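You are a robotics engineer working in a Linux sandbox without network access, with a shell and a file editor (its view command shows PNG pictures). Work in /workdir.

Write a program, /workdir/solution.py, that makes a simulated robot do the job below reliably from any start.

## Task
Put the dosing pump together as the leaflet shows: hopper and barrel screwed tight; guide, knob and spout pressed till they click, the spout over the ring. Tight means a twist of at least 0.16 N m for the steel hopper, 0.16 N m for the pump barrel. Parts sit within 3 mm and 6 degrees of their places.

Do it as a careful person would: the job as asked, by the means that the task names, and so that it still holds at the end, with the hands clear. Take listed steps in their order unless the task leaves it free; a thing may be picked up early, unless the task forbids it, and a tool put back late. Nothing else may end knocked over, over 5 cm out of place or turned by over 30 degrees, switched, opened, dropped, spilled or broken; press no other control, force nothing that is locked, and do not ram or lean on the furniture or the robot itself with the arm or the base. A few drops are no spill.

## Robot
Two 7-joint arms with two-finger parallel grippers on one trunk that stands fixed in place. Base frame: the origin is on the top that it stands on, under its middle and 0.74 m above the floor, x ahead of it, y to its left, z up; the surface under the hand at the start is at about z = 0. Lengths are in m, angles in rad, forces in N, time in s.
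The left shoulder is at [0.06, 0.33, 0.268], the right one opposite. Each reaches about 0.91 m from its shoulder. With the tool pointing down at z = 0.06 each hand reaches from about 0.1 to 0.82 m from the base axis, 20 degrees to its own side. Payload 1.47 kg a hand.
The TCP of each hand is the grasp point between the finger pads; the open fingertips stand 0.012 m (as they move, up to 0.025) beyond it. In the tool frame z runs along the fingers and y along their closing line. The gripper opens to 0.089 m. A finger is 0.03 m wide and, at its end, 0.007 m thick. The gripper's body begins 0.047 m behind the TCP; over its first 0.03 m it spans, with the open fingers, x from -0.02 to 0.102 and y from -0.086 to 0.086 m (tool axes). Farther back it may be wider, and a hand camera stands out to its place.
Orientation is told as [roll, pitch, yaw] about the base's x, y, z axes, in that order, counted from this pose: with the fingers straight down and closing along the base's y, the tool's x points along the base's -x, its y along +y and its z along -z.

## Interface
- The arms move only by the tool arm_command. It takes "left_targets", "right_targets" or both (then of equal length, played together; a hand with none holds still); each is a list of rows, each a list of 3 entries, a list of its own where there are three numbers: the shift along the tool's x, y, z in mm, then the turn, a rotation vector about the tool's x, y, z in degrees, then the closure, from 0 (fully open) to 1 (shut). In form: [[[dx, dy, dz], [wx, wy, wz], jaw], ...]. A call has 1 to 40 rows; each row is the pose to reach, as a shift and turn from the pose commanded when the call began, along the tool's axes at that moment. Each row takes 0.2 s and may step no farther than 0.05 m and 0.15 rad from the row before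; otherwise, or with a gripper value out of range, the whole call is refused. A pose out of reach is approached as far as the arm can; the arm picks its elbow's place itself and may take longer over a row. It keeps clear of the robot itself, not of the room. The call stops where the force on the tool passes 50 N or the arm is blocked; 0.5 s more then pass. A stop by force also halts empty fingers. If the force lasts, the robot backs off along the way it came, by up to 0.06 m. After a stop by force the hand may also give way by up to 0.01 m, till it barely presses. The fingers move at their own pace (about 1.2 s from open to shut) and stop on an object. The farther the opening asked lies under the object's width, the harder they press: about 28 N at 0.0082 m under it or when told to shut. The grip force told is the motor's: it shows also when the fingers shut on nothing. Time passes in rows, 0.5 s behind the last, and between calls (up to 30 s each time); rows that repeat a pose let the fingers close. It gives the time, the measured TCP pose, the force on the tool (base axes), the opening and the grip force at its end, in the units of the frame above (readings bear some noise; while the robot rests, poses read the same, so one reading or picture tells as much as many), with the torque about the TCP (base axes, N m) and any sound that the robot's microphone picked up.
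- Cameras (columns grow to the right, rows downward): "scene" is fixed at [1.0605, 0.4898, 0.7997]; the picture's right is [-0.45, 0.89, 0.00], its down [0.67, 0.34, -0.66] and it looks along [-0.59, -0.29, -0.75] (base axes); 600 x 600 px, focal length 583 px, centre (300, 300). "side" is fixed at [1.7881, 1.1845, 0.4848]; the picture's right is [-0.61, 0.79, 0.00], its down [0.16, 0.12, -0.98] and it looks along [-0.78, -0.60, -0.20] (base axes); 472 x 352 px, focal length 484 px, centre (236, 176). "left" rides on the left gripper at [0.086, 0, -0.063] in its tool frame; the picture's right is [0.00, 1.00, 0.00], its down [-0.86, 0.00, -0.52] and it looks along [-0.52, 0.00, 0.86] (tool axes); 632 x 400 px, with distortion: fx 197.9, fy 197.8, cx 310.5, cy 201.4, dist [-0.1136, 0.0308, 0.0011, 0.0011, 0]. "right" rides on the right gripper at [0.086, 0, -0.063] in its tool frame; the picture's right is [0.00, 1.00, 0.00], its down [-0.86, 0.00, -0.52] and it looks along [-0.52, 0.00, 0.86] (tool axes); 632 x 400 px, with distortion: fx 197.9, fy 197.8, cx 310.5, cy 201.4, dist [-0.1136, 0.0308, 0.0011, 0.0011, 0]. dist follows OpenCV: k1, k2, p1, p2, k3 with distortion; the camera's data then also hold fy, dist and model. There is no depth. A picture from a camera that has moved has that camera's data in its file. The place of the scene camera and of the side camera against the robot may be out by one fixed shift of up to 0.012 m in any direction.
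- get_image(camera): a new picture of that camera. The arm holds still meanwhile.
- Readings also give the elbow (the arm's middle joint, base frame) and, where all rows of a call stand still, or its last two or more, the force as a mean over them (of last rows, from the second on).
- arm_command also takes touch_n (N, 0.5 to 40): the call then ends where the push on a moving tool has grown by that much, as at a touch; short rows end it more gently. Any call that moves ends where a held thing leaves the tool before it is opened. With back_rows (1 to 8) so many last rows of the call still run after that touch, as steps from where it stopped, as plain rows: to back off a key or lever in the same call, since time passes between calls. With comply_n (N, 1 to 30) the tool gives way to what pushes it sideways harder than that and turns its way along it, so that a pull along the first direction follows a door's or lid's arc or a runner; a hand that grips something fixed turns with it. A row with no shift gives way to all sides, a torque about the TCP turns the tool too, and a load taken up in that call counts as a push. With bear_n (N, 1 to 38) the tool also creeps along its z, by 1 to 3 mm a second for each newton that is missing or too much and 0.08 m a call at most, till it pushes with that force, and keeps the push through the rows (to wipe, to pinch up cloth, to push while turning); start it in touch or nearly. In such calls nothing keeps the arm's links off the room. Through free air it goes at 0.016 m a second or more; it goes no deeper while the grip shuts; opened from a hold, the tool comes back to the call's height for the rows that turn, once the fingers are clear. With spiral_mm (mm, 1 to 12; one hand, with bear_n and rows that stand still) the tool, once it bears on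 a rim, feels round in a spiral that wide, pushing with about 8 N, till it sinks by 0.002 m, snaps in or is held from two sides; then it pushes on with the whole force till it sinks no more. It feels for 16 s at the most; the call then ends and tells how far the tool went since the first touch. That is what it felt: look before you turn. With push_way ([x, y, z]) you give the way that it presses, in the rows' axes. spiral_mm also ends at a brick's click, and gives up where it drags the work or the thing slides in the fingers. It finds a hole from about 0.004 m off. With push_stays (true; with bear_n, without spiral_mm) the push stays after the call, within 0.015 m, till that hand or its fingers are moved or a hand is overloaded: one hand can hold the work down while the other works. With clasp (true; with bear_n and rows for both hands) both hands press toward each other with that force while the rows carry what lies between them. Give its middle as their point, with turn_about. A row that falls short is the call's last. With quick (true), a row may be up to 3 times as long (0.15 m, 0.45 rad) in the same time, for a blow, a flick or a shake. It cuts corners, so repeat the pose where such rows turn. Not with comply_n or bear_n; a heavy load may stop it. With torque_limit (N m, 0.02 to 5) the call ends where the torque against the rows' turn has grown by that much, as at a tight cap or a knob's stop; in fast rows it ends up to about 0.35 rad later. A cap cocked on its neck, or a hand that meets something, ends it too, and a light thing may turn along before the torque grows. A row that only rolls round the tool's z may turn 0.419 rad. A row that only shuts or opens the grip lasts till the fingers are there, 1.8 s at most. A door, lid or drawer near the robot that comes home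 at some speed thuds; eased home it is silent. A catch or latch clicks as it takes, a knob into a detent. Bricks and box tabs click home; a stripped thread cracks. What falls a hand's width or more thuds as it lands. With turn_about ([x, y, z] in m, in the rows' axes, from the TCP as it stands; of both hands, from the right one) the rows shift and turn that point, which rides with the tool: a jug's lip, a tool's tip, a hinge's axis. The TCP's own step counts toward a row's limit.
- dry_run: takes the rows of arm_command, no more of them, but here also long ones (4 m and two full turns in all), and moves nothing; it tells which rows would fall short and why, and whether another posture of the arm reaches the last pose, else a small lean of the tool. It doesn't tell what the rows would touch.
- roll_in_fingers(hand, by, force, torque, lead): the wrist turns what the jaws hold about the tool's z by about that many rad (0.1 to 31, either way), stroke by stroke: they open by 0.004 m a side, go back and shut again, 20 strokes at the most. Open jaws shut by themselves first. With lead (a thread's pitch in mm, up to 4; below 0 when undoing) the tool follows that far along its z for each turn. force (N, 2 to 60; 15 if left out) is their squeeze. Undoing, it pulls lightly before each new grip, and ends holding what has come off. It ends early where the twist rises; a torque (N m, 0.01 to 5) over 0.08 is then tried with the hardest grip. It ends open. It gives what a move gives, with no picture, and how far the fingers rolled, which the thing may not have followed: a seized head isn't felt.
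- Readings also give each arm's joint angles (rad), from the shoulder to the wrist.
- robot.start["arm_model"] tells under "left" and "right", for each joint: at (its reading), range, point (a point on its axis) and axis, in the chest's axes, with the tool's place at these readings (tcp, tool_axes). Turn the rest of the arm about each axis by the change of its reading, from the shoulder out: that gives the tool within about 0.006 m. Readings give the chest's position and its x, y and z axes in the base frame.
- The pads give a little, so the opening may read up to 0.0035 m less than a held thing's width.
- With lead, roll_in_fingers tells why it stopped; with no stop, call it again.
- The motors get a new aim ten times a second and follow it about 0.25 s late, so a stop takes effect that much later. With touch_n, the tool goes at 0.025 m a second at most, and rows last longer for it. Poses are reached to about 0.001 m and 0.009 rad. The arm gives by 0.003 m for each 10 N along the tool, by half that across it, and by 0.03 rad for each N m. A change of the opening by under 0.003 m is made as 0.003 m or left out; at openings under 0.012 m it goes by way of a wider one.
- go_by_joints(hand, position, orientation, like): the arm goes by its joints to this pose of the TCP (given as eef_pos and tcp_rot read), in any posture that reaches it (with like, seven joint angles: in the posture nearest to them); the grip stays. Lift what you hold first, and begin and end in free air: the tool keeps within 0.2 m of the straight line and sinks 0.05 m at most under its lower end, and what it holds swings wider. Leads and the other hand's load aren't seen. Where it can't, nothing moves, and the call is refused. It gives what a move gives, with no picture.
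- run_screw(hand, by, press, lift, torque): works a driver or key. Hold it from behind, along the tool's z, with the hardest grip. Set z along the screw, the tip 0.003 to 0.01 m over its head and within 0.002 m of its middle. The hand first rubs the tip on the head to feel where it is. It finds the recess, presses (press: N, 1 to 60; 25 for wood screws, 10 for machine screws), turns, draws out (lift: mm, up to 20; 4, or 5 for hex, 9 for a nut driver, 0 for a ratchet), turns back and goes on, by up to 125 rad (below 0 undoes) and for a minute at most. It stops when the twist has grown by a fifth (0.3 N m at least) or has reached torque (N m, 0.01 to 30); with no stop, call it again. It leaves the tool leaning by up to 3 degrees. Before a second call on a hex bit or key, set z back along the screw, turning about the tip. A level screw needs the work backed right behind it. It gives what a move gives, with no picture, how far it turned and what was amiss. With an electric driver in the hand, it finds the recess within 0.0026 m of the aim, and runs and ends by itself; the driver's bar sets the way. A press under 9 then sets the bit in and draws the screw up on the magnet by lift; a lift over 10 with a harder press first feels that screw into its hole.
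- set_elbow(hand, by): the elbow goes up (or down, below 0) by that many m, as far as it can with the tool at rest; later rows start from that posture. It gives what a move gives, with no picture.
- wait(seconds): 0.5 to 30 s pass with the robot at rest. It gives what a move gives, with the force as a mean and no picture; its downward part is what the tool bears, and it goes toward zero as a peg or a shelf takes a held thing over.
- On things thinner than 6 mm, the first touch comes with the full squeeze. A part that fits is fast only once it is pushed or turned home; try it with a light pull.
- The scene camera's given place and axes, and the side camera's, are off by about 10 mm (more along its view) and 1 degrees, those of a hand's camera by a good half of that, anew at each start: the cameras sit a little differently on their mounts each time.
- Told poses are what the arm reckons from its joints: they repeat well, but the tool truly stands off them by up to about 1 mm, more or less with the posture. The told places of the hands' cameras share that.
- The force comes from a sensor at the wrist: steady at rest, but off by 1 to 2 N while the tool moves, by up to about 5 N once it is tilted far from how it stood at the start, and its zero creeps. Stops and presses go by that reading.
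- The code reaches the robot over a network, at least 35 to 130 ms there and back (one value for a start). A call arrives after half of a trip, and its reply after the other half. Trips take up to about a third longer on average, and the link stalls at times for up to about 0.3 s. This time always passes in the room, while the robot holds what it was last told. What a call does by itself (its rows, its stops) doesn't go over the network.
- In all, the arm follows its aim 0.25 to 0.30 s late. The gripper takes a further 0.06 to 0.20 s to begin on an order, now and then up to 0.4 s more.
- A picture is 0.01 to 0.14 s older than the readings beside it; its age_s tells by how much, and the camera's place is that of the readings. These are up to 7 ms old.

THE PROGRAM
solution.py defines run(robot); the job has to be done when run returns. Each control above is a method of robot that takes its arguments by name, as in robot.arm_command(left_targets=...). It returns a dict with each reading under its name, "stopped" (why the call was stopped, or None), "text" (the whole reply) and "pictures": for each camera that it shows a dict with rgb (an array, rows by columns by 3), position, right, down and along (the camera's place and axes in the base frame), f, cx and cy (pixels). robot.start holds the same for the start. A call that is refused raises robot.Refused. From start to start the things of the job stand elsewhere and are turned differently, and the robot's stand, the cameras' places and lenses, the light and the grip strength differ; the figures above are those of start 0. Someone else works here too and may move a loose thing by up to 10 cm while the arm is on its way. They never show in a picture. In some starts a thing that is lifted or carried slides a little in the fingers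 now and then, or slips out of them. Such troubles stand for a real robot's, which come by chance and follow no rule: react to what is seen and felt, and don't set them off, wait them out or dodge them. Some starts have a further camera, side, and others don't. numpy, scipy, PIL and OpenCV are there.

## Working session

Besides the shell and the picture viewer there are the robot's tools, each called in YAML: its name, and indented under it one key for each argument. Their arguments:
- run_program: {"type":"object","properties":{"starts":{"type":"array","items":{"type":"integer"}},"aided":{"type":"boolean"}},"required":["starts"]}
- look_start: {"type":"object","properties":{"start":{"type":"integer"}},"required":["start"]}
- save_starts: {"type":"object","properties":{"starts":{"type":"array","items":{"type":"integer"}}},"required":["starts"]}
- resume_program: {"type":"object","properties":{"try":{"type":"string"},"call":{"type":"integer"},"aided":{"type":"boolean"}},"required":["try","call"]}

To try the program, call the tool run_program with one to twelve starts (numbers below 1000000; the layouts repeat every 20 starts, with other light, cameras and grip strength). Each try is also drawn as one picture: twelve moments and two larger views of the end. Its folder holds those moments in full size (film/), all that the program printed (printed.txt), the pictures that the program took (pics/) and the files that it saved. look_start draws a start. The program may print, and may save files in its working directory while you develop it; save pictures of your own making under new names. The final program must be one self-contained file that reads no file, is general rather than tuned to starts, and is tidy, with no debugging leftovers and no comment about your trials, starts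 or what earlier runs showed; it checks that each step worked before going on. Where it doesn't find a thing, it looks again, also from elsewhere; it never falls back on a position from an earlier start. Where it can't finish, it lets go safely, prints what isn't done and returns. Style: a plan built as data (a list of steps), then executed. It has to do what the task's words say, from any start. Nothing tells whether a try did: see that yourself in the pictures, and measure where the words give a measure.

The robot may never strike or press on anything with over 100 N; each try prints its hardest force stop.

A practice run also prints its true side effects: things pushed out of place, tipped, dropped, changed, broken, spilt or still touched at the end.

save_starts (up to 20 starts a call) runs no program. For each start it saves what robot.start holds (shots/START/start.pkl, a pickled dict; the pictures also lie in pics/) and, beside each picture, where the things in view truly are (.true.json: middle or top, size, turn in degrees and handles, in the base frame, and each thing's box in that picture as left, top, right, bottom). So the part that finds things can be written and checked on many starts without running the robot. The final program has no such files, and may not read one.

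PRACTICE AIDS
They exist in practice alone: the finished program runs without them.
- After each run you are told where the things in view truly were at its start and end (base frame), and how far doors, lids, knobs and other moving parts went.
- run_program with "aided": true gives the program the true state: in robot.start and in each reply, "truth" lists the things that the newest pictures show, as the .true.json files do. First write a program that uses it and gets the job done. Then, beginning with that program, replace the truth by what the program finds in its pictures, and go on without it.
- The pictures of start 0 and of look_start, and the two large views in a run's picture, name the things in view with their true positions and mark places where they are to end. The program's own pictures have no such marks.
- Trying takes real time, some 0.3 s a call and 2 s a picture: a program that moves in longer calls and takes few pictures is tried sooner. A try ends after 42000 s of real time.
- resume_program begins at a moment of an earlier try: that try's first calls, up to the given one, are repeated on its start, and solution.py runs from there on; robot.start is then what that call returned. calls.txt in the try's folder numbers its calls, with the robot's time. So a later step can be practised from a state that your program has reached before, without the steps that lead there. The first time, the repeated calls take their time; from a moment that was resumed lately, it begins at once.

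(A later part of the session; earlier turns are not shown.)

```bash
cd /workdir; cat src/d_task.py
```

```text
@dataclass(frozen=True)
class Hold:
    """How a part sits in the fingers."""
    gripped: np.ndarray  # its foot in the tool frame, as it was gripped
    grip: Grip           # with the tilt at which the part is upright
    slide: float = 0.0   # how far it has slid down since

    @property
    def up(self):
        return Pose(UP, 0.0, self.grip.tilt).axes[2]

    @property
    def foot(self):
        return self.gripped - self.slide * self.up

    @property
    def hang(self):
        return -self.foot @ self.up


class Assembly:
    """Carries out the steps of the plan."""

    def __init__(self, arm):
        self.arm, self.eyes = arm, Eyes(arm)
        self.things = {name: Thing(shape, TRAY_FLOOR) for name, shape in LOOSE_SHAPES.items()}
        self.things["filling spout"] = Thing(LOOSE_SHAPES["filling spout"], SPOUT_HOLDER, COLLAR)
        self.things[PUMP] = Thing(BASE, 0.0, BOSS, (*BARREL_SEAT, 0.0))
        self.places = {}
        self.surveys = 0
        self.step = None
        self.hold = None      # of the step's part, while it is carried
        self.seated = False   # whether that part is in its seat
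        self.fixed = False    # ... and screwed tight or clicked home
        self.bad_yaws = []    # yaws at which the hand did not get hold of it

    # Where things are

    def look(self):
        """A view, and the same with the carried part blanked out."""
        view = self.eyes.look()
        return view, view.without(SHAPES[self.step.part].solids(self.carried()) if self.hold else [], self.eyes.mount)

    def survey(self):
        """Looks over the whole work area, each time from other sides, and finds whatever is not in the hand."""
        views = []
        for x, y, z, swivel, tilt in VIEWPOINTS:
            place = np.array([x, y, max(z, self.things[PUMP].shape.top + self.hang() + 0.02)])
            pose = Pose(place, easy_yaw(place) + swivel * (-1) ** self.surveys, tilt).drawn_in()
            self.arm.must_go(pose) if views else self.travel(pose)
            views.append(self.look()[1])
        sought = {name: thing for name, thing in self.things.items()
                  if not ((self.hold or self.seated) and name == self.step.part)}
        if not self.surveys:
            self.eyes.mount = mount_from_features(views)
            for _ in range(2):
                self.places = {name: self.eyes.find(thing, WORK_AREA, views)[0] for name, thing in sought.items()}
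                self.eyes.calibrate([(thing.shape, self.places[name]) for name, thing in sought.items()], views)
        self.surveys += 1
        for name, thing in sought.items():
            self.locate(name, WORK_AREA, views)

    def locate(self, name, area, views):
        """Updates the place of a thing, or forgets it where the views don't show the thing."""
        thing = self.things[name]
        place, share = self.eyes.follow(thing.shape, self.places.pop(name), views) if name in self.places else (None, 0)
        if share < SURE:
            elsewhere, share_there = self.eyes.find(thing, area, views)
            if share_there > share + 0.05:
                place, share = elsewhere, share_there
        if share >= SEEN:
            self.places[name] = place

    def place_of(self, name):
        if name not in self.places:
            self.survey()
        if name not in self.places:
            raise Trouble(f"the {name} is nowhere to be seen")
        return self.places[name]

    def spot(self, name, views):
        """Updates the place of a thing from near; tells how far that is from where it was thought to be."""
        before = self.places[name]
        self.locate(name, (*before.foot[:2] - 0.12, *before.foot[:2] + 0.12), views[-1:])
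        if name not in self.places:
            raise Trouble(f"the {name} is not where it was")
        if len(views) > 1 and np.linalg.norm(self.places[name].foot - before.foot) < 0.004:
            self.places[name] = self.eyes.follow(self.things[name].shape, before, views)[0]
        after = self.places[name]
        return np.linalg.norm(after.foot - before.foot) + 0.07 * abs(wrap(after.yaw - before.yaw)) * bool(self.things[name].mark)

    def seat(self, z):
        """The place of the step's part on the pump, at a height."""
        base = self.place_of(PUMP)
        return Place(base.world(np.array([*self.step.seat, z])), base.axes)

    def carried(self):
        """The place of the part in the hand."""
        arm, grip = self.arm, self.hold.grip
        return Place(arm.place + arm.axes @ self.hold.foot, arm.axes @ Pose(UP, grip.facing or 0.0, grip.tilt).axes.T)

    def hang(self):
        return max(self.hold.hang, FINGER_REACH) if self.hold else FINGER_REACH

    # Choosing poses

    def clearance(self, pose, opening):
        """The room between the hand and everything but the step's part."""
        posts = np.vstack([self.things[name].shape.posts(place) for name, place in self.places.items()
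                           if name != self.step.part])
        points = pose.outline(opening)[:, None]
        beside = np.linalg.norm(points[..., :2] - posts[:, :2], axis=2) - posts[:, 3]
        return np.maximum(beside, points[..., 2] - posts[:, 2]).min()

    def grip_poses(self, grip, place, liked_yaw, opening):
        """The poses of a grip on the part at a place that have room to spare, each with its cost; the best one first."""
        middle = easy_yaw(place.foot)
        swivels = np.append(np.linspace(-2.8, 2.8, 29), np.clip(wrap(liked_yaw - middle), -2.8, 2.8))
        found = []
        for swivel in swivels if grip.facing is None else (-PI, PI):
            pose = grip.pose(place, middle + swivel)
            room = self.clearance(pose, opening)
            leeway = min(pose.leeway, pose.shifted((0.06 if self.step.is_round else 0.03) * UP).leeway)
            if room > 0.002 and leeway > 0:
                strain = 100 * max(0, 0.018 - room) + 60 * max(0, 0.012 - leeway)
                found.append((strain + 0.3 * abs(wrap(pose.yaw - liked_yaw)) + abs(grip.tilt), pose))
        return sorted(found, key=itemgetter(0))

    def seat_poses(self, grip):
        seat = self.seat(self.step.loose)
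        liked_yaw = seat.yaw - PI if self.step.seat == BARREL_SEAT else easy_yaw(seat.foot)
        return self.grip_poses(grip, seat, liked_yaw, min(grip.opening, grip.width + RELEASE))

    def choose_grip(self):
        """A grip for the loose part that also serves at its seat, and the pose for it."""
        step = self.step
        at_seat = {grip: self.seat_poses(grip) for grip in step.grips}
        place = self.place_of(step.part)
        options = [(cost + at_seat[grip][0][0] + sum(abs(np.sin(pose.yaw - bad)) < 0.5 for bad in self.bad_yaws), grip, pose)
                   for grip in step.grips if at_seat[grip]
                   for cost, pose in self.grip_poses(grip, place, easy_yaw(place.foot), grip.opening)]
        for _, grip, pose in sorted(options, key=itemgetter(0))[:24]:
            onward = [] if step.is_round else self.route(pose, at_seat[grip][0][1], 0.05)
            if self.arm.can_go(*self.route(self.arm.aim, pose), *onward):
                return grip, pose
        raise Trouble("the hand cannot get at it")

    def choose_seat_grip(self, grips):
        """The best of some grips for the part in its seat, and the pose for it."""
        options = [(cost, grip, pose) for grip in grips for cost, pose in self.seat_poses(grip)]
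        for _, grip, pose in sorted(options, key=itemgetter(0))[:12]:
            if self.arm.can_go(*self.route(self.arm.aim, pose)):
                return grip, pose
        raise Trouble("the hand cannot get at its seat")

    def choose_stroke(self, place, opening):
        """The longest stroke that the hand has room for around a part: its least and its greatest yaw."""
        yaws = easy_yaw(place) + np.arange(-2.8, 2.81, 0.1)
        free = [self.clearance(Pose(place, yaw, 0.0), opening) > 0.007 for yaw in yaws]
        strokes = [(yaws[i], yaws[j]) for i in range(len(yaws)) for j in range(i + 3, min(i + 17, len(yaws)))
                   if all(free[i:j + 1])]
        if not strokes:
            raise Trouble("there is no room to turn it")
        return max(strokes, key=lambda stroke: stroke[1] - stroke[0] - 0.05 * abs(np.mean(stroke) - self.arm.aim.yaw))

    # Moving about

    def route(self, start, goal, hang=None):
        """From one pose to another over everything; hang is how far the load reaches under the TCP."""
        hang = hang or self.hang()

        def ascent(pose):
            high = SHOULDER + level(azimuth(pose.place)) * np.clip(np.linalg.norm((pose.place - SHOULDER)[:2]), 0.27, 0.66)
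            high = at_height(high, max(pose.place[2], OVER_THE_PUMP + hang))
            return [pose.raised(OVER_LOOSE_PARTS + hang), Pose(high, pose.yaw, pose.tilt * self.step.is_round).drawn_in()]

        return ascent(start) + ascent(goal)[::-1] + [goal]

    def travel(self, goal):
        self.arm.must_go(*self.route(self.arm.aim, goal))

    def go_to_lookout(self, yaw, tilt=0.0):
        """Takes the camera over the seat, high above the pump."""
        place = self.seat(OVER_THE_PUMP + self.hang()).foot + 0.06 * level(yaw)
        self.travel(Pose(place, yaw, tilt * self.step.is_round).drawn_in())

    def is_over_seat(self):
        return np.linalg.norm((self.arm.place - self.seat(0.0).foot)[:2]) < 0.03 and self.step.is_round

    def go_over_seat(self, grips):
        """Takes the hand over the part in its seat; tells which of the grips is to follow."""
        if self.is_over_seat():
            return grips[0]
        grip, pose = self.choose_seat_grip(grips)
        self.travel(pose.raised(pose.place[2] + 0.05))
        return grip

    def let_go(self):
        """Opens the fingers a little and draws them off the part."""
        arm = self.arm
        if arm.is_gripping:
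            arm.set_opening(max(arm.width, self.step.width if self.hold else 0.0) + RELEASE)
        self.hold = None
        arm.resume()
        arm.go(arm.aim.raised(arm.aim.place[2] + 0.05), stride=0.02)

    # Taking a part to its seat

    def pick(self):
        arm, part = self.arm, self.step.part
        for _ in range(3):
            grip, pose = self.choose_grip()
            arm.jaw = arm.jaw_for(grip.opening)
            above = Pose.putting(CAMERA_PLACE, self.places[part].foot, pose.yaw, pose.tilt)
            above = replace(above, place=at_height(above.place, max(0.15, pose.place[2] + 0.06)))
            self.travel(above if above.leeway > 0.005 and grip.tilt >= 0 else pose.raised(pose.place[2] + 0.08))
            views = [self.eyes.look()]
            if self.spot(part, views) > 0.012:
                continue
            pose = grip.pose(self.places[part], pose.yaw)
            arm.must_go(pose.raised(arm.aim.place[2]), pose.shifted(0.04 * UP))
            views.append(self.eyes.look())
            if self.spot(part, views) < 0.006:
                return self.take(grip, grip.pose(self.places[part], pose.yaw))
        raise Trouble("it does not stay in one place")

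    def take(self, grip, pose):
        arm = self.arm
        arm.bring(np.zeros(3), pose.place + 0.03 * UP, pose.yaw, pose.tilt)
        if arm.go(arm.aim.shifted(-0.03 * UP), touch_n=6):
            arm.set_opening(0)
        if abs(arm.width - grip.width) > 0.004:
            self.bad_yaws.append(pose.yaw)
            raise Trouble("the fingers did not get hold of it")
        foot = arm.axes.T @ (self.places[self.step.part].foot - arm.place) * [1, 0, 1]
        self.hold = Hold(foot, replace(grip, tilt=arm.read("tcp_rot")[1]))
        arm.must_go(arm.aim.shifted(0.03 * UP), stride=0.01, dwell=2)

    def check_hold(self):
        if self.arm.width < self.step.width / 2:
            raise Trouble("it slipped out of the fingers")

    def watch(self):
        """Measures how far the carried part has slid, and gives a view of what is around it."""
        self.check_hold()
        view, around = self.look()
        if not self.step.slack:
            unslid = self.carried().moved(z=self.hold.slide)
            rise, share = self.eyes.rise(SHAPES[self.step.part], unslid, [view], np.arange(-0.012, 0.001, 0.002))
            if share > SEEN:
                self.hold = replace(self.hold, slide=-rise if rise < -0.0012 else 0.0)
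        return around

    def over_seat(self, z, yaw, aside=(0.0, 0.0)):
        """What puts the carried part over its seat at a height, as Pose.putting takes it."""
        seat, grip = self.seat(z), self.hold.grip
        yaw = grip.pose(seat, yaw).yaw
        return self.hold.foot, seat.foot + turn(0, 0, yaw) @ [*aside, 0.0], yaw, grip.tilt

    def carry(self):
        """Brings the part to just over its seat."""
        arm, entry = self.arm, self.step.entry + self.step.slack / 2
        for _ in range(3):
            yaw = self.choose_seat_grip([self.hold.grip])[1].yaw
            self.go_to_lookout(yaw, self.hold.grip.tilt)
            views = [self.watch()]
            if self.spot(PUMP, views) > 0.01:
                continue
            self.travel(Pose.putting(*self.over_seat(entry + 0.012, yaw)))
            views.append(self.watch())
            if self.spot(PUMP, views) < 0.005:
                return arm.bring(*self.over_seat(entry + 0.005, yaw))
        raise Trouble("the pump does not stay in one place")

    def sink(self):
        """Lowers the carried part until it touches, slowly at first; tells how far over its seat it is then."""
        arm, step = self.arm, self.step
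        for most, stride in ((0.014, 0.0007), (0.1, 0.002)):
            drop = min(most, self.carried().foot[2] - step.loose + 0.003)
            if drop < stride or not arm.go(arm.aim.shifted(-drop * UP), stride=stride, touch_n=3):
                break
        self.check_hold()
        return self.carried().foot[2] - step.loose

    def lower(self):
        """Lowers the part into its seat. Where it lands on a rim, looks again and tries a little to the side."""
        arm, step = self.arm, self.step
        feelers, least = iter(FEELERS), step.entry - step.loose
        for count in range(len(FEELERS)):
            gap = self.sink()
            if gap > step.slack + 0.002 and count % 4 == 0:
                self.spot(PUMP, [self.watch()])
                gap = self.carried().foot[2] - step.loose
            if gap <= step.slack + 0.002:
                self.seated = True
                return
            if gap < least - 0.003:
                feelers, least = iter(FEELERS), gap
            arm.must_go(arm.aim.shifted(0.004 * UP))
            arm.bring(*self.over_seat(step.loose + gap + 0.004, arm.aim.yaw, next(feelers)))
        raise Trouble("it does not go into its seat")

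    # Fixing it there

    def inspect(self, z):
        """Checks by sight that the part stands in its seat at a height; tells where it is."""
        arm, step = self.arm, self.step
        part = SHAPES[step.part].beside(self.things[PUMP].shape.shifted((*-np.array(step.seat), -z)))
        for look_again in (False, True):
            if look_again or not self.is_over_seat():
                self.go_to_lookout(arm.aim.yaw - look_again * 0.8 * np.sign(arm.aim.yaw - easy_yaw(arm.place)))
            view = self.eyes.look()
            self.spot(PUMP, [view.without(SHAPES[step.part].solids(self.seat(z)), self.eyes.mount)])
            rise = swing = 0.0
            if step.is_round:
                rise, share = self.eyes.rise(part, self.seat(z), [view], np.arange(-0.006, 0.013, 0.002))
            else:
                swing, share = self.eyes.swing(part, self.seat(z), [view])
            if share > GLIMPSED and rise < 0.003 + step.slack / 2 and abs(swing) < np.radians(5 if self.fixed else 20):
                return self.seat(z).moved(z=min(rise, 0.0), yaw=swing)
        if not self.fixed:
            self.seated = False
            self.places.pop(step.part, None)
            if share > GLIMPSED:
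                self.places[step.part] = self.seat(z).moved(z=rise, yaw=swing)
        raise Trouble("it is not seen sitting in its seat")

    def screw(self):
        """Turns the part down its thread, stroke by stroke, until it is tight."""
        arm, step = self.arm, self.step
        place = self.inspect(step.loose)
        grip = self.go_over_seat(step.grips[:1]).pose(place, 0.0).place
        lowest = grip - (place.foot[2] - step.home) * UP
        opening = step.width + RELEASE
        low, high = self.choose_stroke(lowest, opening)
        arm.must_go(replace(arm.aim, place=at_height(arm.aim.place, grip[2] + 0.05)), Pose(grip + 0.05 * UP, high, 0.0))
        arm.set_opening(opening)
        arm.bring(np.zeros(3), grip + 0.03 * UP, high, 0.0, 0.001)
        arm.must_go(arm.aim.shifted(-0.03 * UP), touch_n=6)
        for _ in range(int(7 * PI / (high - low)) + 3):
            arm.bring(np.zeros(3), grip, high, 0.0, 0.001)
            idle = arm.twist
            arm.set_opening(0)
            self.check_hold()
            sink = (high - low) / (2 * PI) * THREAD_PITCH
            if not arm.go(Pose(arm.aim.place - sink * UP, low, 0.0), torque_limit=0.08) and self.tighten(low, idle):
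                self.fixed = True
                return self.let_go()
            grip = at_height(grip, max(lowest[2], grip[2] - (high - arm.aim.yaw) / (2 * PI) * THREAD_PITCH))
            arm.set_opening(opening)
        raise Trouble("it does not come tight")

    def tighten(self, low, idle):
        """Turns on in small steps, reading the twist at rest; tells whether that came to be tight."""
        arm, twists = self.arm, [0.0]
        while arm.aim.yaw > low - 0.05 and len(twists) < 30 and (len(twists) < 6 or max(twists[-3:]) > 0.06):
            arm.must_go(Pose(arm.aim.place, arm.aim.yaw - 0.035, 0.0), dwell=2)
            twists.append(arm.twist - idle)
            if min(twists[-2:]) >= TIGHT or twists[-1] >= 1.5 * TIGHT:
                return True
        return False

    def press(self):
        """Sets the fingertips on the part, turns it to face the right way and presses ever harder till it snaps home."""
        arm, step = self.arm, self.step
        place = self.inspect(step.loose)
        grip = self.go_over_seat(step.presses)
        pose = grip.pose(replace(place, foot=self.seat(step.loose).foot), arm.aim.yaw)
        arm.set_opening(grip.opening)
        arm.bring(np.zeros(3), pose.place + 0.02 * UP, pose.yaw, pose.tilt)
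        arm.go(arm.aim.shifted(-0.02 * UP), stride=0.002, touch_n=4)
        if not step.is_round:
            arm.set_opening(0)
            if abs(arm.width - grip.width) > 0.003:
                raise Trouble("the fingers did not get hold of it")
            arm.must_go(grip.pose(self.seat(step.loose), pose.yaw), swing=0.05, dwell=1)
        if arm.go(arm.aim.shifted(-0.012 * UP), stride=0.002, touch_n=4):
            raise Trouble("the fingertips did not meet it")
        for force in (10, 18, 25, 31, 38, 38):
            if not arm.snapped:
                arm.push_down(force)
        if not arm.snapped:
            arm.push_on()
        self.fixed = arm.snapped
        arm.relax()
        if not self.fixed:
            raise Trouble("it does not click")
        self.let_go()
        arm.set_opening(step.grips[0].opening)

    # Whole steps

    def attempt(self):
        """Does whatever is left of the step, and checks the outcome."""
        step = self.step
        if not self.seated:
            if not self.hold:
                self.pick()
            self.carry()
            self.lower()
            self.let_go()
        if step.screwed and not self.fixed:
            self.screw()
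        if step.presses and not self.fixed:
            self.press()
        self.inspect(step.home)

    def recover(self):
        """Gets the hand clear after a trouble, with the part if it still holds that."""
        arm, step = self.arm, self.step
        if self.hold and arm.width > step.width / 2:
            arm.go(arm.aim.shifted(max(0.01, step.entry + 0.015 - self.carried().foot[2]) * UP), stride=0.02)
            return
        if self.hold and PUMP in self.places:
            self.seated = np.linalg.norm((self.carried().foot - self.seat(0.0).foot)[:2]) < 0.005
        self.let_go()

    def do(self, step):
        self.step, self.hold, self.bad_yaws = step, None, []
        self.seated = self.fixed = self.arm.snapped = False
        for attempts_left in reversed(range(ATTEMPTS)):
            try:
                self.attempt()
                break
            except Trouble as trouble:
                print(f"{step.part}: {trouble}")
                self.recover()
                if not attempts_left:
                    raise
        self.add_to_pump(step)

    def add_to_pump(self, step):
        del self.things[step.part]
        self.places.pop(step.part, None)
        pump = self.things[PUMP]
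        self.things[PUMP] = replace(pump, shape=pump.shape + SHAPES[step.part].shifted((*step.seat, step.home)))
        if step.part == "hopper lid":
            self.things[PUMP] = replace(self.things[PUMP], mark=SHAPES[step.part], marked_at=(*step.seat, step.home))

    def withdraw(self):
        """Sets a part that is still held back where it stood, and takes the hand clear of the pump."""
        arm = self.arm
        if self.hold:
            grip, place = self.hold.grip, self.places[self.step.part]
            options = self.grip_poses(grip, place, easy_yaw(place.foot), grip.opening)
            yaw = options[0][1].yaw if options else arm.aim.yaw
            self.travel(Pose.putting(self.hold.foot, place.foot + 0.03 * UP, yaw, grip.tilt))
            arm.go(arm.aim.shifted(-0.035 * UP), touch_n=4)
            self.let_go()
        arm.go(replace(arm.aim, place=at_height(arm.aim.place, max(arm.aim.place[2], OVER_THE_PUMP + 0.06))).drawn_in())


def run(robot):
    right = Arm(robot, "right", robot.start)
    job = None
    to_do = list(PLAN)
    try:
        right.go(Pose(at_height(right.place, RIGHT_HAND_REST[2]), 0.0, 0.0), Pose(np.array(RIGHT_HAND_REST), 0.0, 0.0))
        job = Assembly(Arm(robot, "left", right.reading))
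        while to_do:
            job.do(to_do[0])
            print(f"{to_do.pop(0).part}: done")
    except Trouble as trouble:
        print(f"Not done: {', '.join(step.part for step in to_do)} ({trouble})")
    try:
        job and job.withdraw()
    except Trouble as trouble:
        print(f"The hand is not clear of the work ({trouble})")
```

```bash
cd /workdir; cat src/b_sight.py src/b_zeyes.py src/z_dev.py
```

```text
# Shapes: the lines along which a picture of a thing shows edges. Their measures are in mm.

def unit(vectors):
    return vectors / np.linalg.norm(vectors, axis=-1, keepdims=True)


def path(corners, radius=0.0, spacing=2.0):
    """Samples along a polyline: point, tangent, radius. With a radius, the two flanks of a rod."""
    corners = np.array(corners, float)
    run = np.append(0, np.cumsum(np.linalg.norm(np.diff(corners, axis=0), axis=1)))
    count = int(np.ceil(run[-1] / spacing))
    at = (np.arange(count) + 0.5) * run[-1] / count
    points = np.stack([np.interp(at, run, column) for column in corners.T], axis=1)
    tangents = unit(np.diff(corners, axis=0))[np.searchsorted(run, at) - 1]
    return np.vstack([np.c_[points, tangents, np.full(count, flank)] for flank in {-radius, radius}])


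def circle(radius, z, x=0.0, y=0.0):
    count = int(np.clip(2 * PI * radius / 1.5, 24, 72))
    angles = np.arange(count) * 2 * PI / count
    cos, sin, zero = np.cos(angles), np.sin(angles), np.zeros(count)
    return np.c_[x + radius * cos, y + radius * sin, zero + z, -sin, cos, zero, zero]


def wall(radius, low, high, x=0.0, y=0.0):
    return path([(x, y, low), (x, y, high)], radius)


def drum(radius, low, high, x=0.0, y=0.0):
    return [circle(radius, low, x, y), wall(radius, low, high, x, y), circle(radius, high, x, y)]


def oblong(left, right, front, back, z, corner=1.0):
    sides = [[(left + corner, y, z), (right - corner, y, z)] for y in (front, back)]
    sides += [[(x, front + corner, z), (x, back - corner, z)] for x in (left, right)]
    return [path(side, spacing=3.0) for side in sides]


@dataclass
class Shape:
    lines: list              # of samples
    drums: list              # the solid, as upright cylinders (radius, low, high, x, y) ...
    boxes: tuple = ()        # ... and boxes (left, right, front, back, high)
    glass: tuple = ()        # cylinders that hide nothing
    paint: str = ""          # the colour that it shows ...
    painted: tuple = (0, 0)  # ... on a circle (radius, z)

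    def __post_init__(self):
        samples = np.vstack(self.lines)
        self.points, self.tangents, self.radii = samples[:, :3] / 1000, samples[:, 3:6], samples[:, 6:] / 1000
        self.spots = circle(*self.painted)[::4, :3] / 1000
        self.drums, self.glass = ([(*cylinder, 0, 0)[:5] for cylinder in kind] for kind in (self.drums, self.glass))

    @property
    def top(self):
        return max(cylinder[2] for cylinder in self.drums + self.glass) / 1000

    def shifted(self, shift):
        x, y, z = 1000 * np.array(shift)
        drums, glass = ([np.add(cylinder, (0, z, z, x, y)) for cylinder in kind] for kind in (self.drums, self.glass))
        boxes = tuple(np.add(box, (x, x, y, y, z)) for box in self.boxes)
        return Shape([line + [x, y, z, 0, 0, 0, 0] for line in self.lines], drums, boxes, glass)

    def beside(self, other):
        """The shape with another one in the way."""
        return replace(self, drums=self.drums + other.drums, boxes=self.boxes + other.boxes, glass=self.glass + other.glass)

    def __add__(self, other):
        return replace(self.beside(other), lines=self.lines + other.lines)

    def holds(self, points):
        x, y, z = np.moveaxis(1000 * points, -1, 0)
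        inside = np.zeros(x.shape, bool)
        for radius, low, high, at_x, at_y in self.drums:
            inside |= (np.hypot(x - at_x, y - at_y) < radius - 0.2) & (z > low) & (z < high - 0.2)
        for left, right, front, back, high in self.boxes:
            inside |= (x > left + 0.2) & (x < right - 0.2) & (y > front + 0.2) & (y < back - 0.2) & (z < high - 0.2)
        return inside

    def solids(self, place):
        """The corners of its cylinders."""
        return [place.world(np.vstack([circle(radius, z, x, y)[:, :3] for z in (low, high)]) / 1000)
                for radius, low, high, x, y in self.drums + self.glass]

    def posts(self, place):
        """The upright cylinders that enclose it: top x, y, z and radius."""
        tops = [(x, y, high, radius) for radius, _, high, x, y in self.drums + self.glass]
        tops += [(x, (front + back) / 2, high, (back - front) / 2 + 4) for left, right, front, back, high in self.boxes
                 for x in np.linspace(left + 22, right - 22, 5)]
        tops = np.array(tops) / 1000
        return np.c_[place.world(tops[:, :3]), tops[:, 3]]

    def outline(self, eye):
        """The edge points that are seen from a place in the shape's frame, and their tangents."""
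        across = eye - self.points
        across -= self.tangents * np.sum(across * self.tangents, axis=1, keepdims=True)
        ratio = np.clip(self.radii / np.linalg.norm(across, axis=1, keepdims=True), -1, 1)
        across = unit(across)
        points = self.points + self.radii * (ratio * across + np.sqrt(1 - ratio ** 2) * np.cross(self.tangents, across))
        probes = points[:, None] + unit(eye - points)[:, None] * PROBES[:, None]
        seen = ~self.holds(probes).any(axis=1)
        return points[seen], self.tangents[seen]


PROBES = np.append(np.geomspace(0.001, 0.025, 12), np.arange(0.032, 0.18, 0.009))
BASE = Shape(
    [*oblong(-99.2, 99.2, -54.2, 54.2, 7, 9), *oblong(-88, 88, -4, 44, 77.8), circle(5, 77.8, 66, 20),
     circle(14, 78.8, -62, 20), circle(14.1, 90, -62, 20), circle(10.2, 89.6, -62, 20),
     circle(16.6, 78.8, 8, 20), circle(16.6, 90, 8, 20), circle(13.3, 89.6, 8, 20)],
    [(14, 78, 89.6, -62, 20), (16.5, 78, 89.6, 8, 20)], boxes=((-88, 88, -4, 44, 77.8),))
BOSS = Shape([circle(16.6, 78.8), circle(16.6, 90), circle(13.3, 89.6)], [(16.5, 78, 89.6)], paint="pale", painted=(21, 78))
COLLAR = Shape([*drum(9.2, 15.2, 34.3), wall(3.1, 35, 47)], [(9.2, 15.2, 34.3)], paint="pale", painted=(15, 14.5))
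SHAPES = {
    "inlet valve": Shape([*drum(9, 1.5, 4.7), wall(6.5, 10, 27), circle(6.7, 27.4)],
                         [(9, 0, 4.7), (6.5, 4.7, 27.4)], paint="pale", painted=(3, 28)),
    "steel hopper": Shape([circle(29.6, 98), circle(26.9, 97.8), wall(29.3, 51, 98)],
                          [(29.3, 51, 97.8), (20, 0, 51)], paint="dark", painted=(15, 98)),
    "hopper lid": Shape([circle(30.2, 9.8), wall(9.1, 12, 26), circle(6.9, 28), circle(9.1, 26.5)],
                        [(30, 0, 9.8), (9, 9.8, 26.5)], paint="blue", painted=(22, 10)),
    "pump barrel": Shape([circle(22.3, 18.5), circle(12.5, 18.5), wall(15.9, 20, 75), circle(16, 75), circle(12.5, 75)],
                         [(22, 0, 18.5)], glass=[(16, 18.5, 75)], paint="pale", painted=(19, 18)),
    "pump piston": Shape([circle(12, 12.6), wall(4.8, 13, 103), circle(5, 103.3)],
                         [(12, 0, 12.6), (4.8, 12.6, 103.3)], paint="pale", painted=(10, 12)),
    "rod guide": Shape([*drum(19.5, 0.2, 14.9), circle(5.1, 14.9)], [(19.5, 0, 14.9)], paint="blue", painted=(13, 15)),
    "piston knob": Shape([*drum(14.7, 11, 20.8), circle(12, 24.2), circle(10.5, 0.4)],
                         [(10, 0, 11), (14.7, 11, 20.8), (12, 20.8, 24.2)], paint="dark", painted=(13, 22.5)),
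    "filling spout": Shape([path([(0, -8, 50.7), (0, -44, 50.7), (0, -49.7, 48.5), (0, -52, 43), (0, -52, 21)], 3.1),
                            *drum(9.2, 15.2, 34.3)], [(9.2, 15.2, 34.3)],
                           glass=[(4, 21 if y < -50 else 46, 54, 0, y) for y in range(0, -53, -13)]),
}
# The parts as they stand in their trays, two of them in a holder.
LOOSE_SHAPES = {
    **SHAPES,
    "pump piston": SHAPES["pump piston"] + Shape([circle(17.3, 7.7)], [(17, 0, 7.7)]),
    "filling spout": SHAPES["filling spout"] + Shape(oblong(-22, 22, -18.4, 18.4, 14.5), [], glass=[(28, -20, 14.5)]),
}


# Pictures

def ramp(values, low, high):
    return np.clip((values - low) / (high - low), 0, 1)


class View:
    """A picture of the hand camera, prepared for finding edges and colours in it."""

    def __init__(self, picture):
        self.rgb = picture["rgb"]
        self.place = np.array(picture["position"], float)
        self.axes = np.array([picture["right"], picture["down"], picture["along"]], float).T
        self.lens = np.array([[picture["f"], 0, picture["cx"]], [0, picture["fy"], picture["cy"]], [0, 0, 1]])
        self.distortion = np.array(picture["dist"], float)
        self.clear = np.pad(np.ones(np.subtract(self.rgb.shape[:2], 8), np.uint8), 4)

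        fine = cv2.resize(self.rgb.astype(np.float32) / 255, None, fx=2, fy=2, interpolation=cv2.INTER_CUBIC)
        fine = cv2.GaussianBlur(fine, (0, 0), 1.0)
        slope = cv2.Sobel(fine, -1, 1, 0, scale=0.25) + 1j * cv2.Sobel(fine, -1, 0, 1, scale=0.25)
        light = cv2.GaussianBlur(fine.mean(axis=2), (0, 0), 6) + 0.15
        edges = (slope ** 2).mean(axis=2) / light ** 2  # doubled angles: dark to bright counts like bright to dark
        self.edges = np.dstack([edges.real, edges.imag]).astype(np.float32)
        rough = cv2.resize(self.edges / (np.abs(edges) + 0.05 ** 2)[..., None], None, fx=0.5, fy=0.5, interpolation=cv2.INTER_AREA)
        self.rough = cv2.GaussianBlur(rough, (0, 0), 0.7).view(np.complex64)[..., 0]

        red, green, blue = np.moveaxis(cv2.GaussianBlur(self.rgb.astype(np.float32), (0, 0), 1.0) + 10, -1, 0)
        grey = ramp((np.maximum(green, blue) - red) / np.maximum(red, 70), 0.35, 0.17)
        self.paints = {"blue": ramp(blue / green, 1.15, 1.4), "pale": grey * ramp(green, 50, 80),
                       "dark": grey * ramp(green, 160, 100)}

    def camera(self, mount):
        """The camera's place and axes, given how it sits off its told place: a shift and a turn."""
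        return self.place + self.axes @ mount[:3], self.axes @ turn(*mount[3:])

    def pixels(self, points, mount):
        """Where points show, as column + 1j * row."""
        place, axes = self.camera(mount)
        local = (points - place) @ axes
        flat = (local[..., 0] + 1j * local[..., 1]) / np.maximum(local[..., 2], 1e-4)
        k1, k2, p1, p2, _ = self.distortion
        square = flat.real ** 2 + flat.imag ** 2
        flat = flat * (1 + square * (k1 + k2 * square) + 2 * (p2 * flat.real + p1 * flat.imag)) + (p2 + 1j * p1) * square
        return flat.real * self.lens[0, 0] + self.lens[0, 2] + 1j * (flat.imag * self.lens[1, 1] + self.lens[1, 2])

    def cells(self, pixels):
        rows, columns = self.clear.shape
        return np.clip(pixels.imag + 0.5, 0, rows - 1).astype(int), np.clip(pixels.real + 0.5, 0, columns - 1).astype(int)

    def without(self, solids, mount):
        """The view less what is hidden by convex solids, each given by its corners."""
        view = copy(self)
        view.clear = self.clear.copy()
        for corners in solids:
            pixels = self.pixels(corners, mount)
            hull = cv2.convexHull(np.clip(np.c_[pixels.real, pixels.imag], -3000, 3000).round().astype(np.int32))
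            cv2.fillConvexPoly(view.clear, hull, 0)
            cv2.polylines(view.clear, [hull], True, 0, 3)
        return view

    def outline(self, shape, place, mount):
        """A shape's visible edge points in its own frame, their pixels and the normals there."""
        points, tangents = shape.outline(place.local(self.camera(mount)[0]))
        pixels = self.pixels(place.world(points), mount)
        ahead = self.pixels(place.world(points + 1e-4 * tangents), mount) - pixels
        return points, pixels, 1j * ahead / np.maximum(np.abs(ahead), 1e-9)

    def nearest_edges(self, pixels, normals, reach):
        """How far along each normal the likeliest edge lies, and how clear it is."""
        steps = np.arange(-np.ceil(2 * reach) - 1, np.ceil(2 * reach) + 2) / 2
        at = (2 * (pixels[:, None] + normals[:, None] * steps) + 0.5 + 0.5j).astype(np.complex64)
        edges = cv2.remap(self.edges, at.real.copy(), at.imag.copy(), cv2.INTER_LINEAR).view(np.complex64)[..., 0]
        strength = np.sqrt(np.maximum((edges * normals[:, None].conj() ** 2).real, 0))
        before, here, after = strength[:, :-2], strength[:, 1:-1], strength[:, 2:]
        peaks = (here > before) & (here >= after)
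        best = np.arange(len(pixels)), np.argmax(peaks * here * np.exp(-2 * (steps[1:-1] / reach) ** 2), axis=1)
        between = (after - before)[best] / np.maximum(2 * here - before - after, 1e-6)[best]
        clearness = peaks[best] * here[best] ** 2 / (here[best] ** 2 + 0.04 ** 2)
        return steps[1:-1][best[1]] + np.clip(between, -1, 1) / 4, clearness


def adjust(sightings, spread, reaches=(4, 3, 2.5, 2, 1.5, 1.5, 1.5)):
    """Fits parameters, zero at first and about as large as spread, so that outlines fall on edges.

    sightings(parameters) lists (view, shape, place, mount). Gives the parameters and the share of the
    outlines that lies on edges."""
    spread = np.array(spread)
    x = np.zeros(len(spread))
    for reach in reaches:
        nudged = [sightings(spread * (x + 0.01 * step)) for step in np.eye(len(x))]
        slopes, offsets, clearness = [np.zeros((0, len(x)))], [[]], [[]]
        for index, (view, shape, place, mount) in enumerate(sightings(spread * x)):
            points, pixels, normals = view.outline(shape, place, mount)
            seen = view.clear[view.cells(pixels)] > 0
            if seen.sum() > 5:
                points, pixels, normals = points[seen], pixels[seen], normals[seen]
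                moved = np.array([view.pixels(other[index][2].world(points), other[index][3]) for other in nudged])
                slopes.append(100 * ((moved - pixels) * normals.conj()).real.T)
                for found, values in zip((offsets, clearness), view.nearest_edges(pixels, normals, reach)):
                    found.append(values)
        slopes, offsets, clearness = (np.concatenate(values) for values in (slopes, offsets, clearness))
        step = np.zeros(len(x))
        for _ in range(4):
            weights = clearness / (1 + ((offsets - slopes @ step) / (0.4 * reach)) ** 2)
            information = slopes.T @ (slopes * weights[:, None]) + np.eye(len(x))
            step = np.linalg.solve(information, slopes.T @ (weights * offsets) - x)
        x += step
    share = np.sum(clearness * np.exp(-0.5 * (offsets / 0.7) ** 2)) / (len(offsets) + 10)
    return spread * x, share


def colouring(shape, place, views, mount):
    """How well a shape shows its colour at a place, from 0 to 1."""
    if not shape.paint:
        return 1.0
    spots = [(view, view.cells(view.pixels(place.world(shape.spots), mount))) for view in views]
    shown = sum(np.sum(view.paints[shape.paint][cells] * view.clear[cells]) for view, cells in spots)
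    return ramp((shown + 1) / (sum(view.clear[cells].sum() for view, cells in spots) + 1), 0.0, 0.5)


def likeness(shape, place, shifts, views, mount):
    """For each shift of a place: how much the pictures look like the shape standing there, from 0 to 1."""
    edges, colours, counts = np.zeros((3, len(shifts)))
    for view in views:
        if np.linalg.norm(view.place - place.foot) > SIGHT:
            continue
        points, _, normals = view.outline(shape, place, mount)
        sparse = slice(None, None, max(1, len(points) // 60))
        cells = view.cells(view.pixels(place.world(points[sparse]) + shifts[:, None], mount))
        seen = view.clear[cells].mean(axis=1)
        weight = ramp(seen, 0.4, 0.8) / np.linalg.norm(view.place - place.foot)
        along = np.maximum((view.rough[cells] * normals[sparse].conj() ** 2).real, 0)
        edges += weight * (along * view.clear[cells]).mean(axis=1) / np.maximum(seen, 0.01)
        cells = view.cells(view.pixels(place.world(shape.spots) + shifts[:, None], mount))
        colours += weight * (view.paints[shape.paint][cells].mean(axis=1) if shape.paint else 1)
        counts += weight
    return edges * colours / (counts + 0.5) ** 2


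def search(shape, area, z, views, mount, count=3):
    """The likeliest places of a round shape within an area (least x, y, greatest x, y)."""
    tile = np.stack(np.meshgrid(*[np.arange(-0.0225, 0.023, 0.003)] * 2, [0.0]), axis=-1).reshape(-1, 3)
    places = [standing([x + 0.024, y + 0.024, z])
              for x in np.arange(area[0], area[2], 0.048) for y in np.arange(area[1], area[3], 0.048)]
    scores = np.concatenate([likeness(shape, place, tile, views, mount) for place in places])
    feet = np.concatenate([place.foot + tile for place in places])
    found = []
    for _ in range(count):
        found.append(standing(feet[scores.argmax()]))
        scores[np.linalg.norm(feet - found[-1].foot, axis=1) < 0.012] = 0
    return found


def mount_from_features(views):
    """How the camera sits on the hand, from features of the room that two pictures share."""
    sift = cv2.SIFT_create(contrastThreshold=0.015)
    rays, looks = [], []
    for view in views:
        mask = cv2.erode(view.clear, np.ones((15, 15), np.uint8))
        points, look = sift.detectAndCompute(cv2.cvtColor(view.rgb, cv2.COLOR_RGB2GRAY), mask)
        pixels = np.array([point.pt for point in points]).reshape(-1, 1, 2) - 0.25
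        flat = cv2.undistortPointsIter(pixels, view.lens, view.distortion, None, None, (3, 50, 1e-9))[:, 0]
        rays.append(np.c_[flat, np.ones(len(flat))])
        looks.append(look)
    pairs = [(i, j, rays[i][first.queryIdx], rays[j][first.trainIdx])
             for i in range(len(views)) for j in range(i) if np.linalg.norm(views[i].place - views[j].place) > 0.03
             for first, second in cv2.BFMatcher().knnMatch(looks[i], looks[j], k=2)
             if first.distance < 0.7 * second.distance]
    one, other, one_ray, other_ray = map(np.array, zip(*pairs))

    def misses(mount):
        places, axes = map(np.array, zip(*(view.camera(mount) for view in views)))
        a, b = np.einsum("nij,nj->ni", axes[one], one_ray), np.einsum("nij,nj->ni", axes[other], other_ray)
        between = places[one] - places[other]
        scale = np.hypot(np.linalg.norm(np.cross(a, between), axis=1), np.linalg.norm(np.cross(b, between), axis=1))
        return views[0].lens[0, 0] * np.sum(np.cross(a, b) * between, axis=1) / scale

    mount = np.zeros(6)
    for limit in (12, 5, 2, 1):
        good = np.abs(misses(mount)) < limit
        mount = least_squares(lambda m: np.append(misses(m)[good], 0.1 * m / MOUNT_SPREAD), mount, loss="cauchy",
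                              f_scale=limit / 3, x_scale=MOUNT_SPREAD).x
    return mount


@dataclass(frozen=True)
class Thing:
    """A shape that stands at a height. One that isn't round is found by a round mark on it."""
    shape: Shape
    z: float
    mark: Shape = None
    marked_at: tuple = (0.0, 0.0, 0.0)


class Eyes:
    """Finds things in the pictures of a hand's camera."""

    def __init__(self, arm):
        self.arm, self.mount = arm, np.zeros(6)

    def look(self):
        return View(self.arm.picture()).without(self.arm.fingers(), self.mount)

    def fit(self, shape, starts, views, spread=(0.003, 0.003, 0.03), **options):
        """The best of the places that a shape settles in from several starts, and the share of it that is seen there."""
        fits = []
        for start in starts:
            change, share = adjust(lambda x: [(view, shape, start.moved(*x), self.mount) for view in views], spread, **options)
            fits.append((start.moved(*change), share * colouring(shape, start.moved(*change), views, self.mount)))
        return max(fits, key=lambda fit: fit[1])

    def follow(self, shape, place, views):
        """The place of a shape that stands within a few mm of the given one, and the share of it that is seen."""
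        views = [view for view in views if np.linalg.norm(view.place - place.foot) < SIGHT]
        near = self.fit(shape, [place], views)
        farther = self.fit(shape, [place.moved(*0.0025 * level(way)[:2]) for way in np.arange(4) * PI / 2], views)
        return farther if farther[1] > near[1] + 0.03 else near

    def rise(self, shape, place, views, rises):
        """How much higher than the given place a shape stands, and the share of it that is seen."""
        found, share = self.fit(shape, [place.moved(z=z) for z in rises], views, (0.0003, 0.0003, 0.003, 0.004),
                                reaches=(2.5, 2, 1.5, 1.5))
        return found.foot[2] - place.foot[2], share

    def swing(self, shape, place, views):
        """How far a shape is turned from the given place, and the share of it that is seen."""
        found, share = self.fit(shape, [place.moved(yaw=yaw) for yaw in np.arange(-0.3, 0.31, 0.1)], views, (0.0005, 0.0005, 0.1))
        return wrap(found.yaw - place.yaw), share

    def turned_about_mark(self, thing, mark, views):
        """The likeliest place of a thing whose mark is at the given point."""
        places = [standing(mark - turn(0, 0, yaw) @ thing.marked_at, yaw) for yaw in np.arange(-PI, PI, 0.05)]
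        return max(places, key=lambda place: likeness(thing.shape, place, np.zeros((1, 3)), views, self.mount)[0])

    def find(self, thing, area, views):
        """The place of a thing within an area, and the share of it that is seen."""
        shape = thing.mark or thing.shape
        fits = []
        for place in search(shape, area, thing.z + thing.marked_at[2], views, self.mount):
            if thing.mark:
                place = self.turned_about_mark(thing, self.fit(shape, [place], views)[0].foot, views)
            fits.append(self.follow(thing.shape, place, views))
        return max(fits, key=lambda fit: fit[1])

    def calibrate(self, things, views):
        """Refines the camera's mount together with the places of known shapes."""
        pairs = [(index, view) for index, (_, place) in enumerate(things) for view in views
                 if np.linalg.norm(view.place - place.foot) < SIGHT]
        mount = self.mount

        def sightings(x):
            places = [place.moved(*change) for (_, place), change in zip(things, x[6:].reshape(-1, 3))]
            return [(view, things[index][0], places[index], mount + x[:6]) for index, view in pairs]

        change, _ = adjust(sightings, [*MOUNT_SPREAD, *(0.003, 0.003, 0.03) * len(things)])
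        self.mount = mount + change[:6]




# ---- development logging
import functools,time as _t
_L=open('log.txt','w'); _S={'n':0,'T':{},'pic':0}
def _log(*a): print(*a,file=_L,flush=True)
def _r(x,k=1000): return np.round(np.array(x,float)*k,1).tolist()
def _truth(o):
    t=o.get('truth') or []
    for x in (t['things'] if isinstance(t,dict) else t): _S['T'][x['name']]=x
def _tr(name):
    t=_S['T'].get('dosing pump base' if name==PUMP else name)
    return '' if not t else 'TRUE %s y%s t%s z%s'%(_r(t['centre'][:2]),t['yaw'],t['tilt'],_r(t['foot_top_z']))
def _wrap(cls,name,after=None):
    f=getattr(cls,name)
    @functools.wraps(f)
    def g(s,*a,**k):
        if not after: _log('#%d %s'%(_S['n'],name), s.step.part if name=='attempt' else '')
        o=f(s,*a,**k)
        if after: after(s,o,*a,**k)
        return o
    setattr(cls,name,g)
def _cmd(s,o,rows,**k):
    l=s.reading; _truth(l); j=_S.get('job')
    if (k and ('touch_n' not in k or len(rows)<9)) or l['stopped'] or 'heard' in l['text'] or 'reach' in l['text']:
        ex=[x[:110] for x in l['text'].split('\n') if not x.startswith(('left_','right_','chest','clock','left joints','stopped'))]
        _log('   #%d t%.0f'%(_S['n'],l['clock']),' '.join('%s=%s'%(a[:6],b) for a,b in k.items() if a!='push_way'),'p',_r(s.place),'rot',np.round(s.read('tcp_rot'),2).tolist(),'F',_r(s.force,1),'Tz %.2f w%.1f'%(s.twist,1000*s.width),'foot %s'%_r(j.carried().foot) if j and j.hold else '',(l['stopped'] or '')[13:50],ex or '')
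_wrap(Arm,'command',_cmd)
_wrap(Eyes,'follow',lambda s,o,sh,p,v:_S.get('quiet') or _log('     follow',len(v),_r(o[0].foot),'y%.1f'%np.degrees(o[0].yaw),'share %.2f'%o[1]))
_wrap(Eyes,'rise',lambda s,o,*a:_log('     rise %.1f share %.2f'%(1000*o[0],o[1]),_tr(_S['job'].step.part)))
_wrap(Eyes,'swing',lambda s,o,*a:_log('     swing %.1f share %.2f'%(np.degrees(o[0]),o[1]),_tr(_S['job'].step.part)))
_find=Eyes.find
def _f(s,*a):
    _S['quiet']=1; o=_find(s,*a); _S['quiet']=0; _log('     FIND',_r(o[0].foot),'y%.1f'%np.degrees(o[0].yaw),'share %.2f'%o[1]); return o
Eyes.find=_f
_wrap(Assembly,'spot',lambda s,o,n,v:_log('    spot',n,'pic',_S['pic'],'moved %.1f'%(1000*o),_tr(n)))
_wrap(Assembly,'sink',lambda s,o:_log('    DOWN' if o<=s.step.slack+.002 else '    RIM',s.step.part,_r(s.carried().foot),'seat',_r(s.seat(s.step.loose).foot),_tr(s.step.part)))
_wrap(Assembly,'choose_grip',lambda s,o:_log('    grip tilt',o[0].tilt,o[0].facing,'swivel %.2f'%(o[1].yaw-easy_yaw(o[1].place))))
_wrap(Assembly,'tighten',lambda s,o,l,idle:_log('    tighten',o,'%.2f'%(s.arm.twist-idle)))
_take=Assembly.take
def _tk(s,*a):
    f=s.arm.force; _take(s,*a); _log('    weight %.2f'%(f-s.arm.force)[2],_tr(s.step.part))
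Assembly.take=_tk
_wrap(Eyes,'calibrate',lambda s,o,*a:_log('  mount',_r(s.mount)))
for _n in 'attempt survey take carry lower inspect screw press recover withdraw'.split(): _wrap(Assembly,_n)
_init=Assembly.__init__
def _i(s,arm):
    _init(s,arm); _S['job']=s
    for st in _SKIP: s.add_to_pump(st)
Assembly.__init__=_i
_run=run; _SKIP=[]
def run(robot):
    global PLAN,print
    _truth(robot.start)
    for name in('arm_command','dry_run','get_image'):
        def w(f=getattr(robot,name),name=name,**k):
            _S['n']+=1
            if _S['n']>1500: raise RuntimeError('too many calls')
            o=f(**k)
            if name=='get_image': _S['pic']+=1; _truth(o)
            if name=='dry_run' and 'every row is in' not in o['text']: _log('    dry:',o['text'][:260].replace('\n',' | '))
            return o
        setattr(robot,name,w)
    import builtins
    def print(*a,**k):
        if k: return builtins.print(*a,**k)
        builtins.print('PRINT',*a,file=_L,flush=True)
        if not a[0].endswith(': done'): builtins.print(*a)
    if robot.start['clock']>1: _SKIP[:]=PLAN[:RESUME_AT]; PLAN=PLAN[RESUME_AT:]
    _run(robot); _log('end calls',_S['n'],'t',_S['job'].arm.reading['clock'],'cpu %.0f'%_t.process_time())
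```

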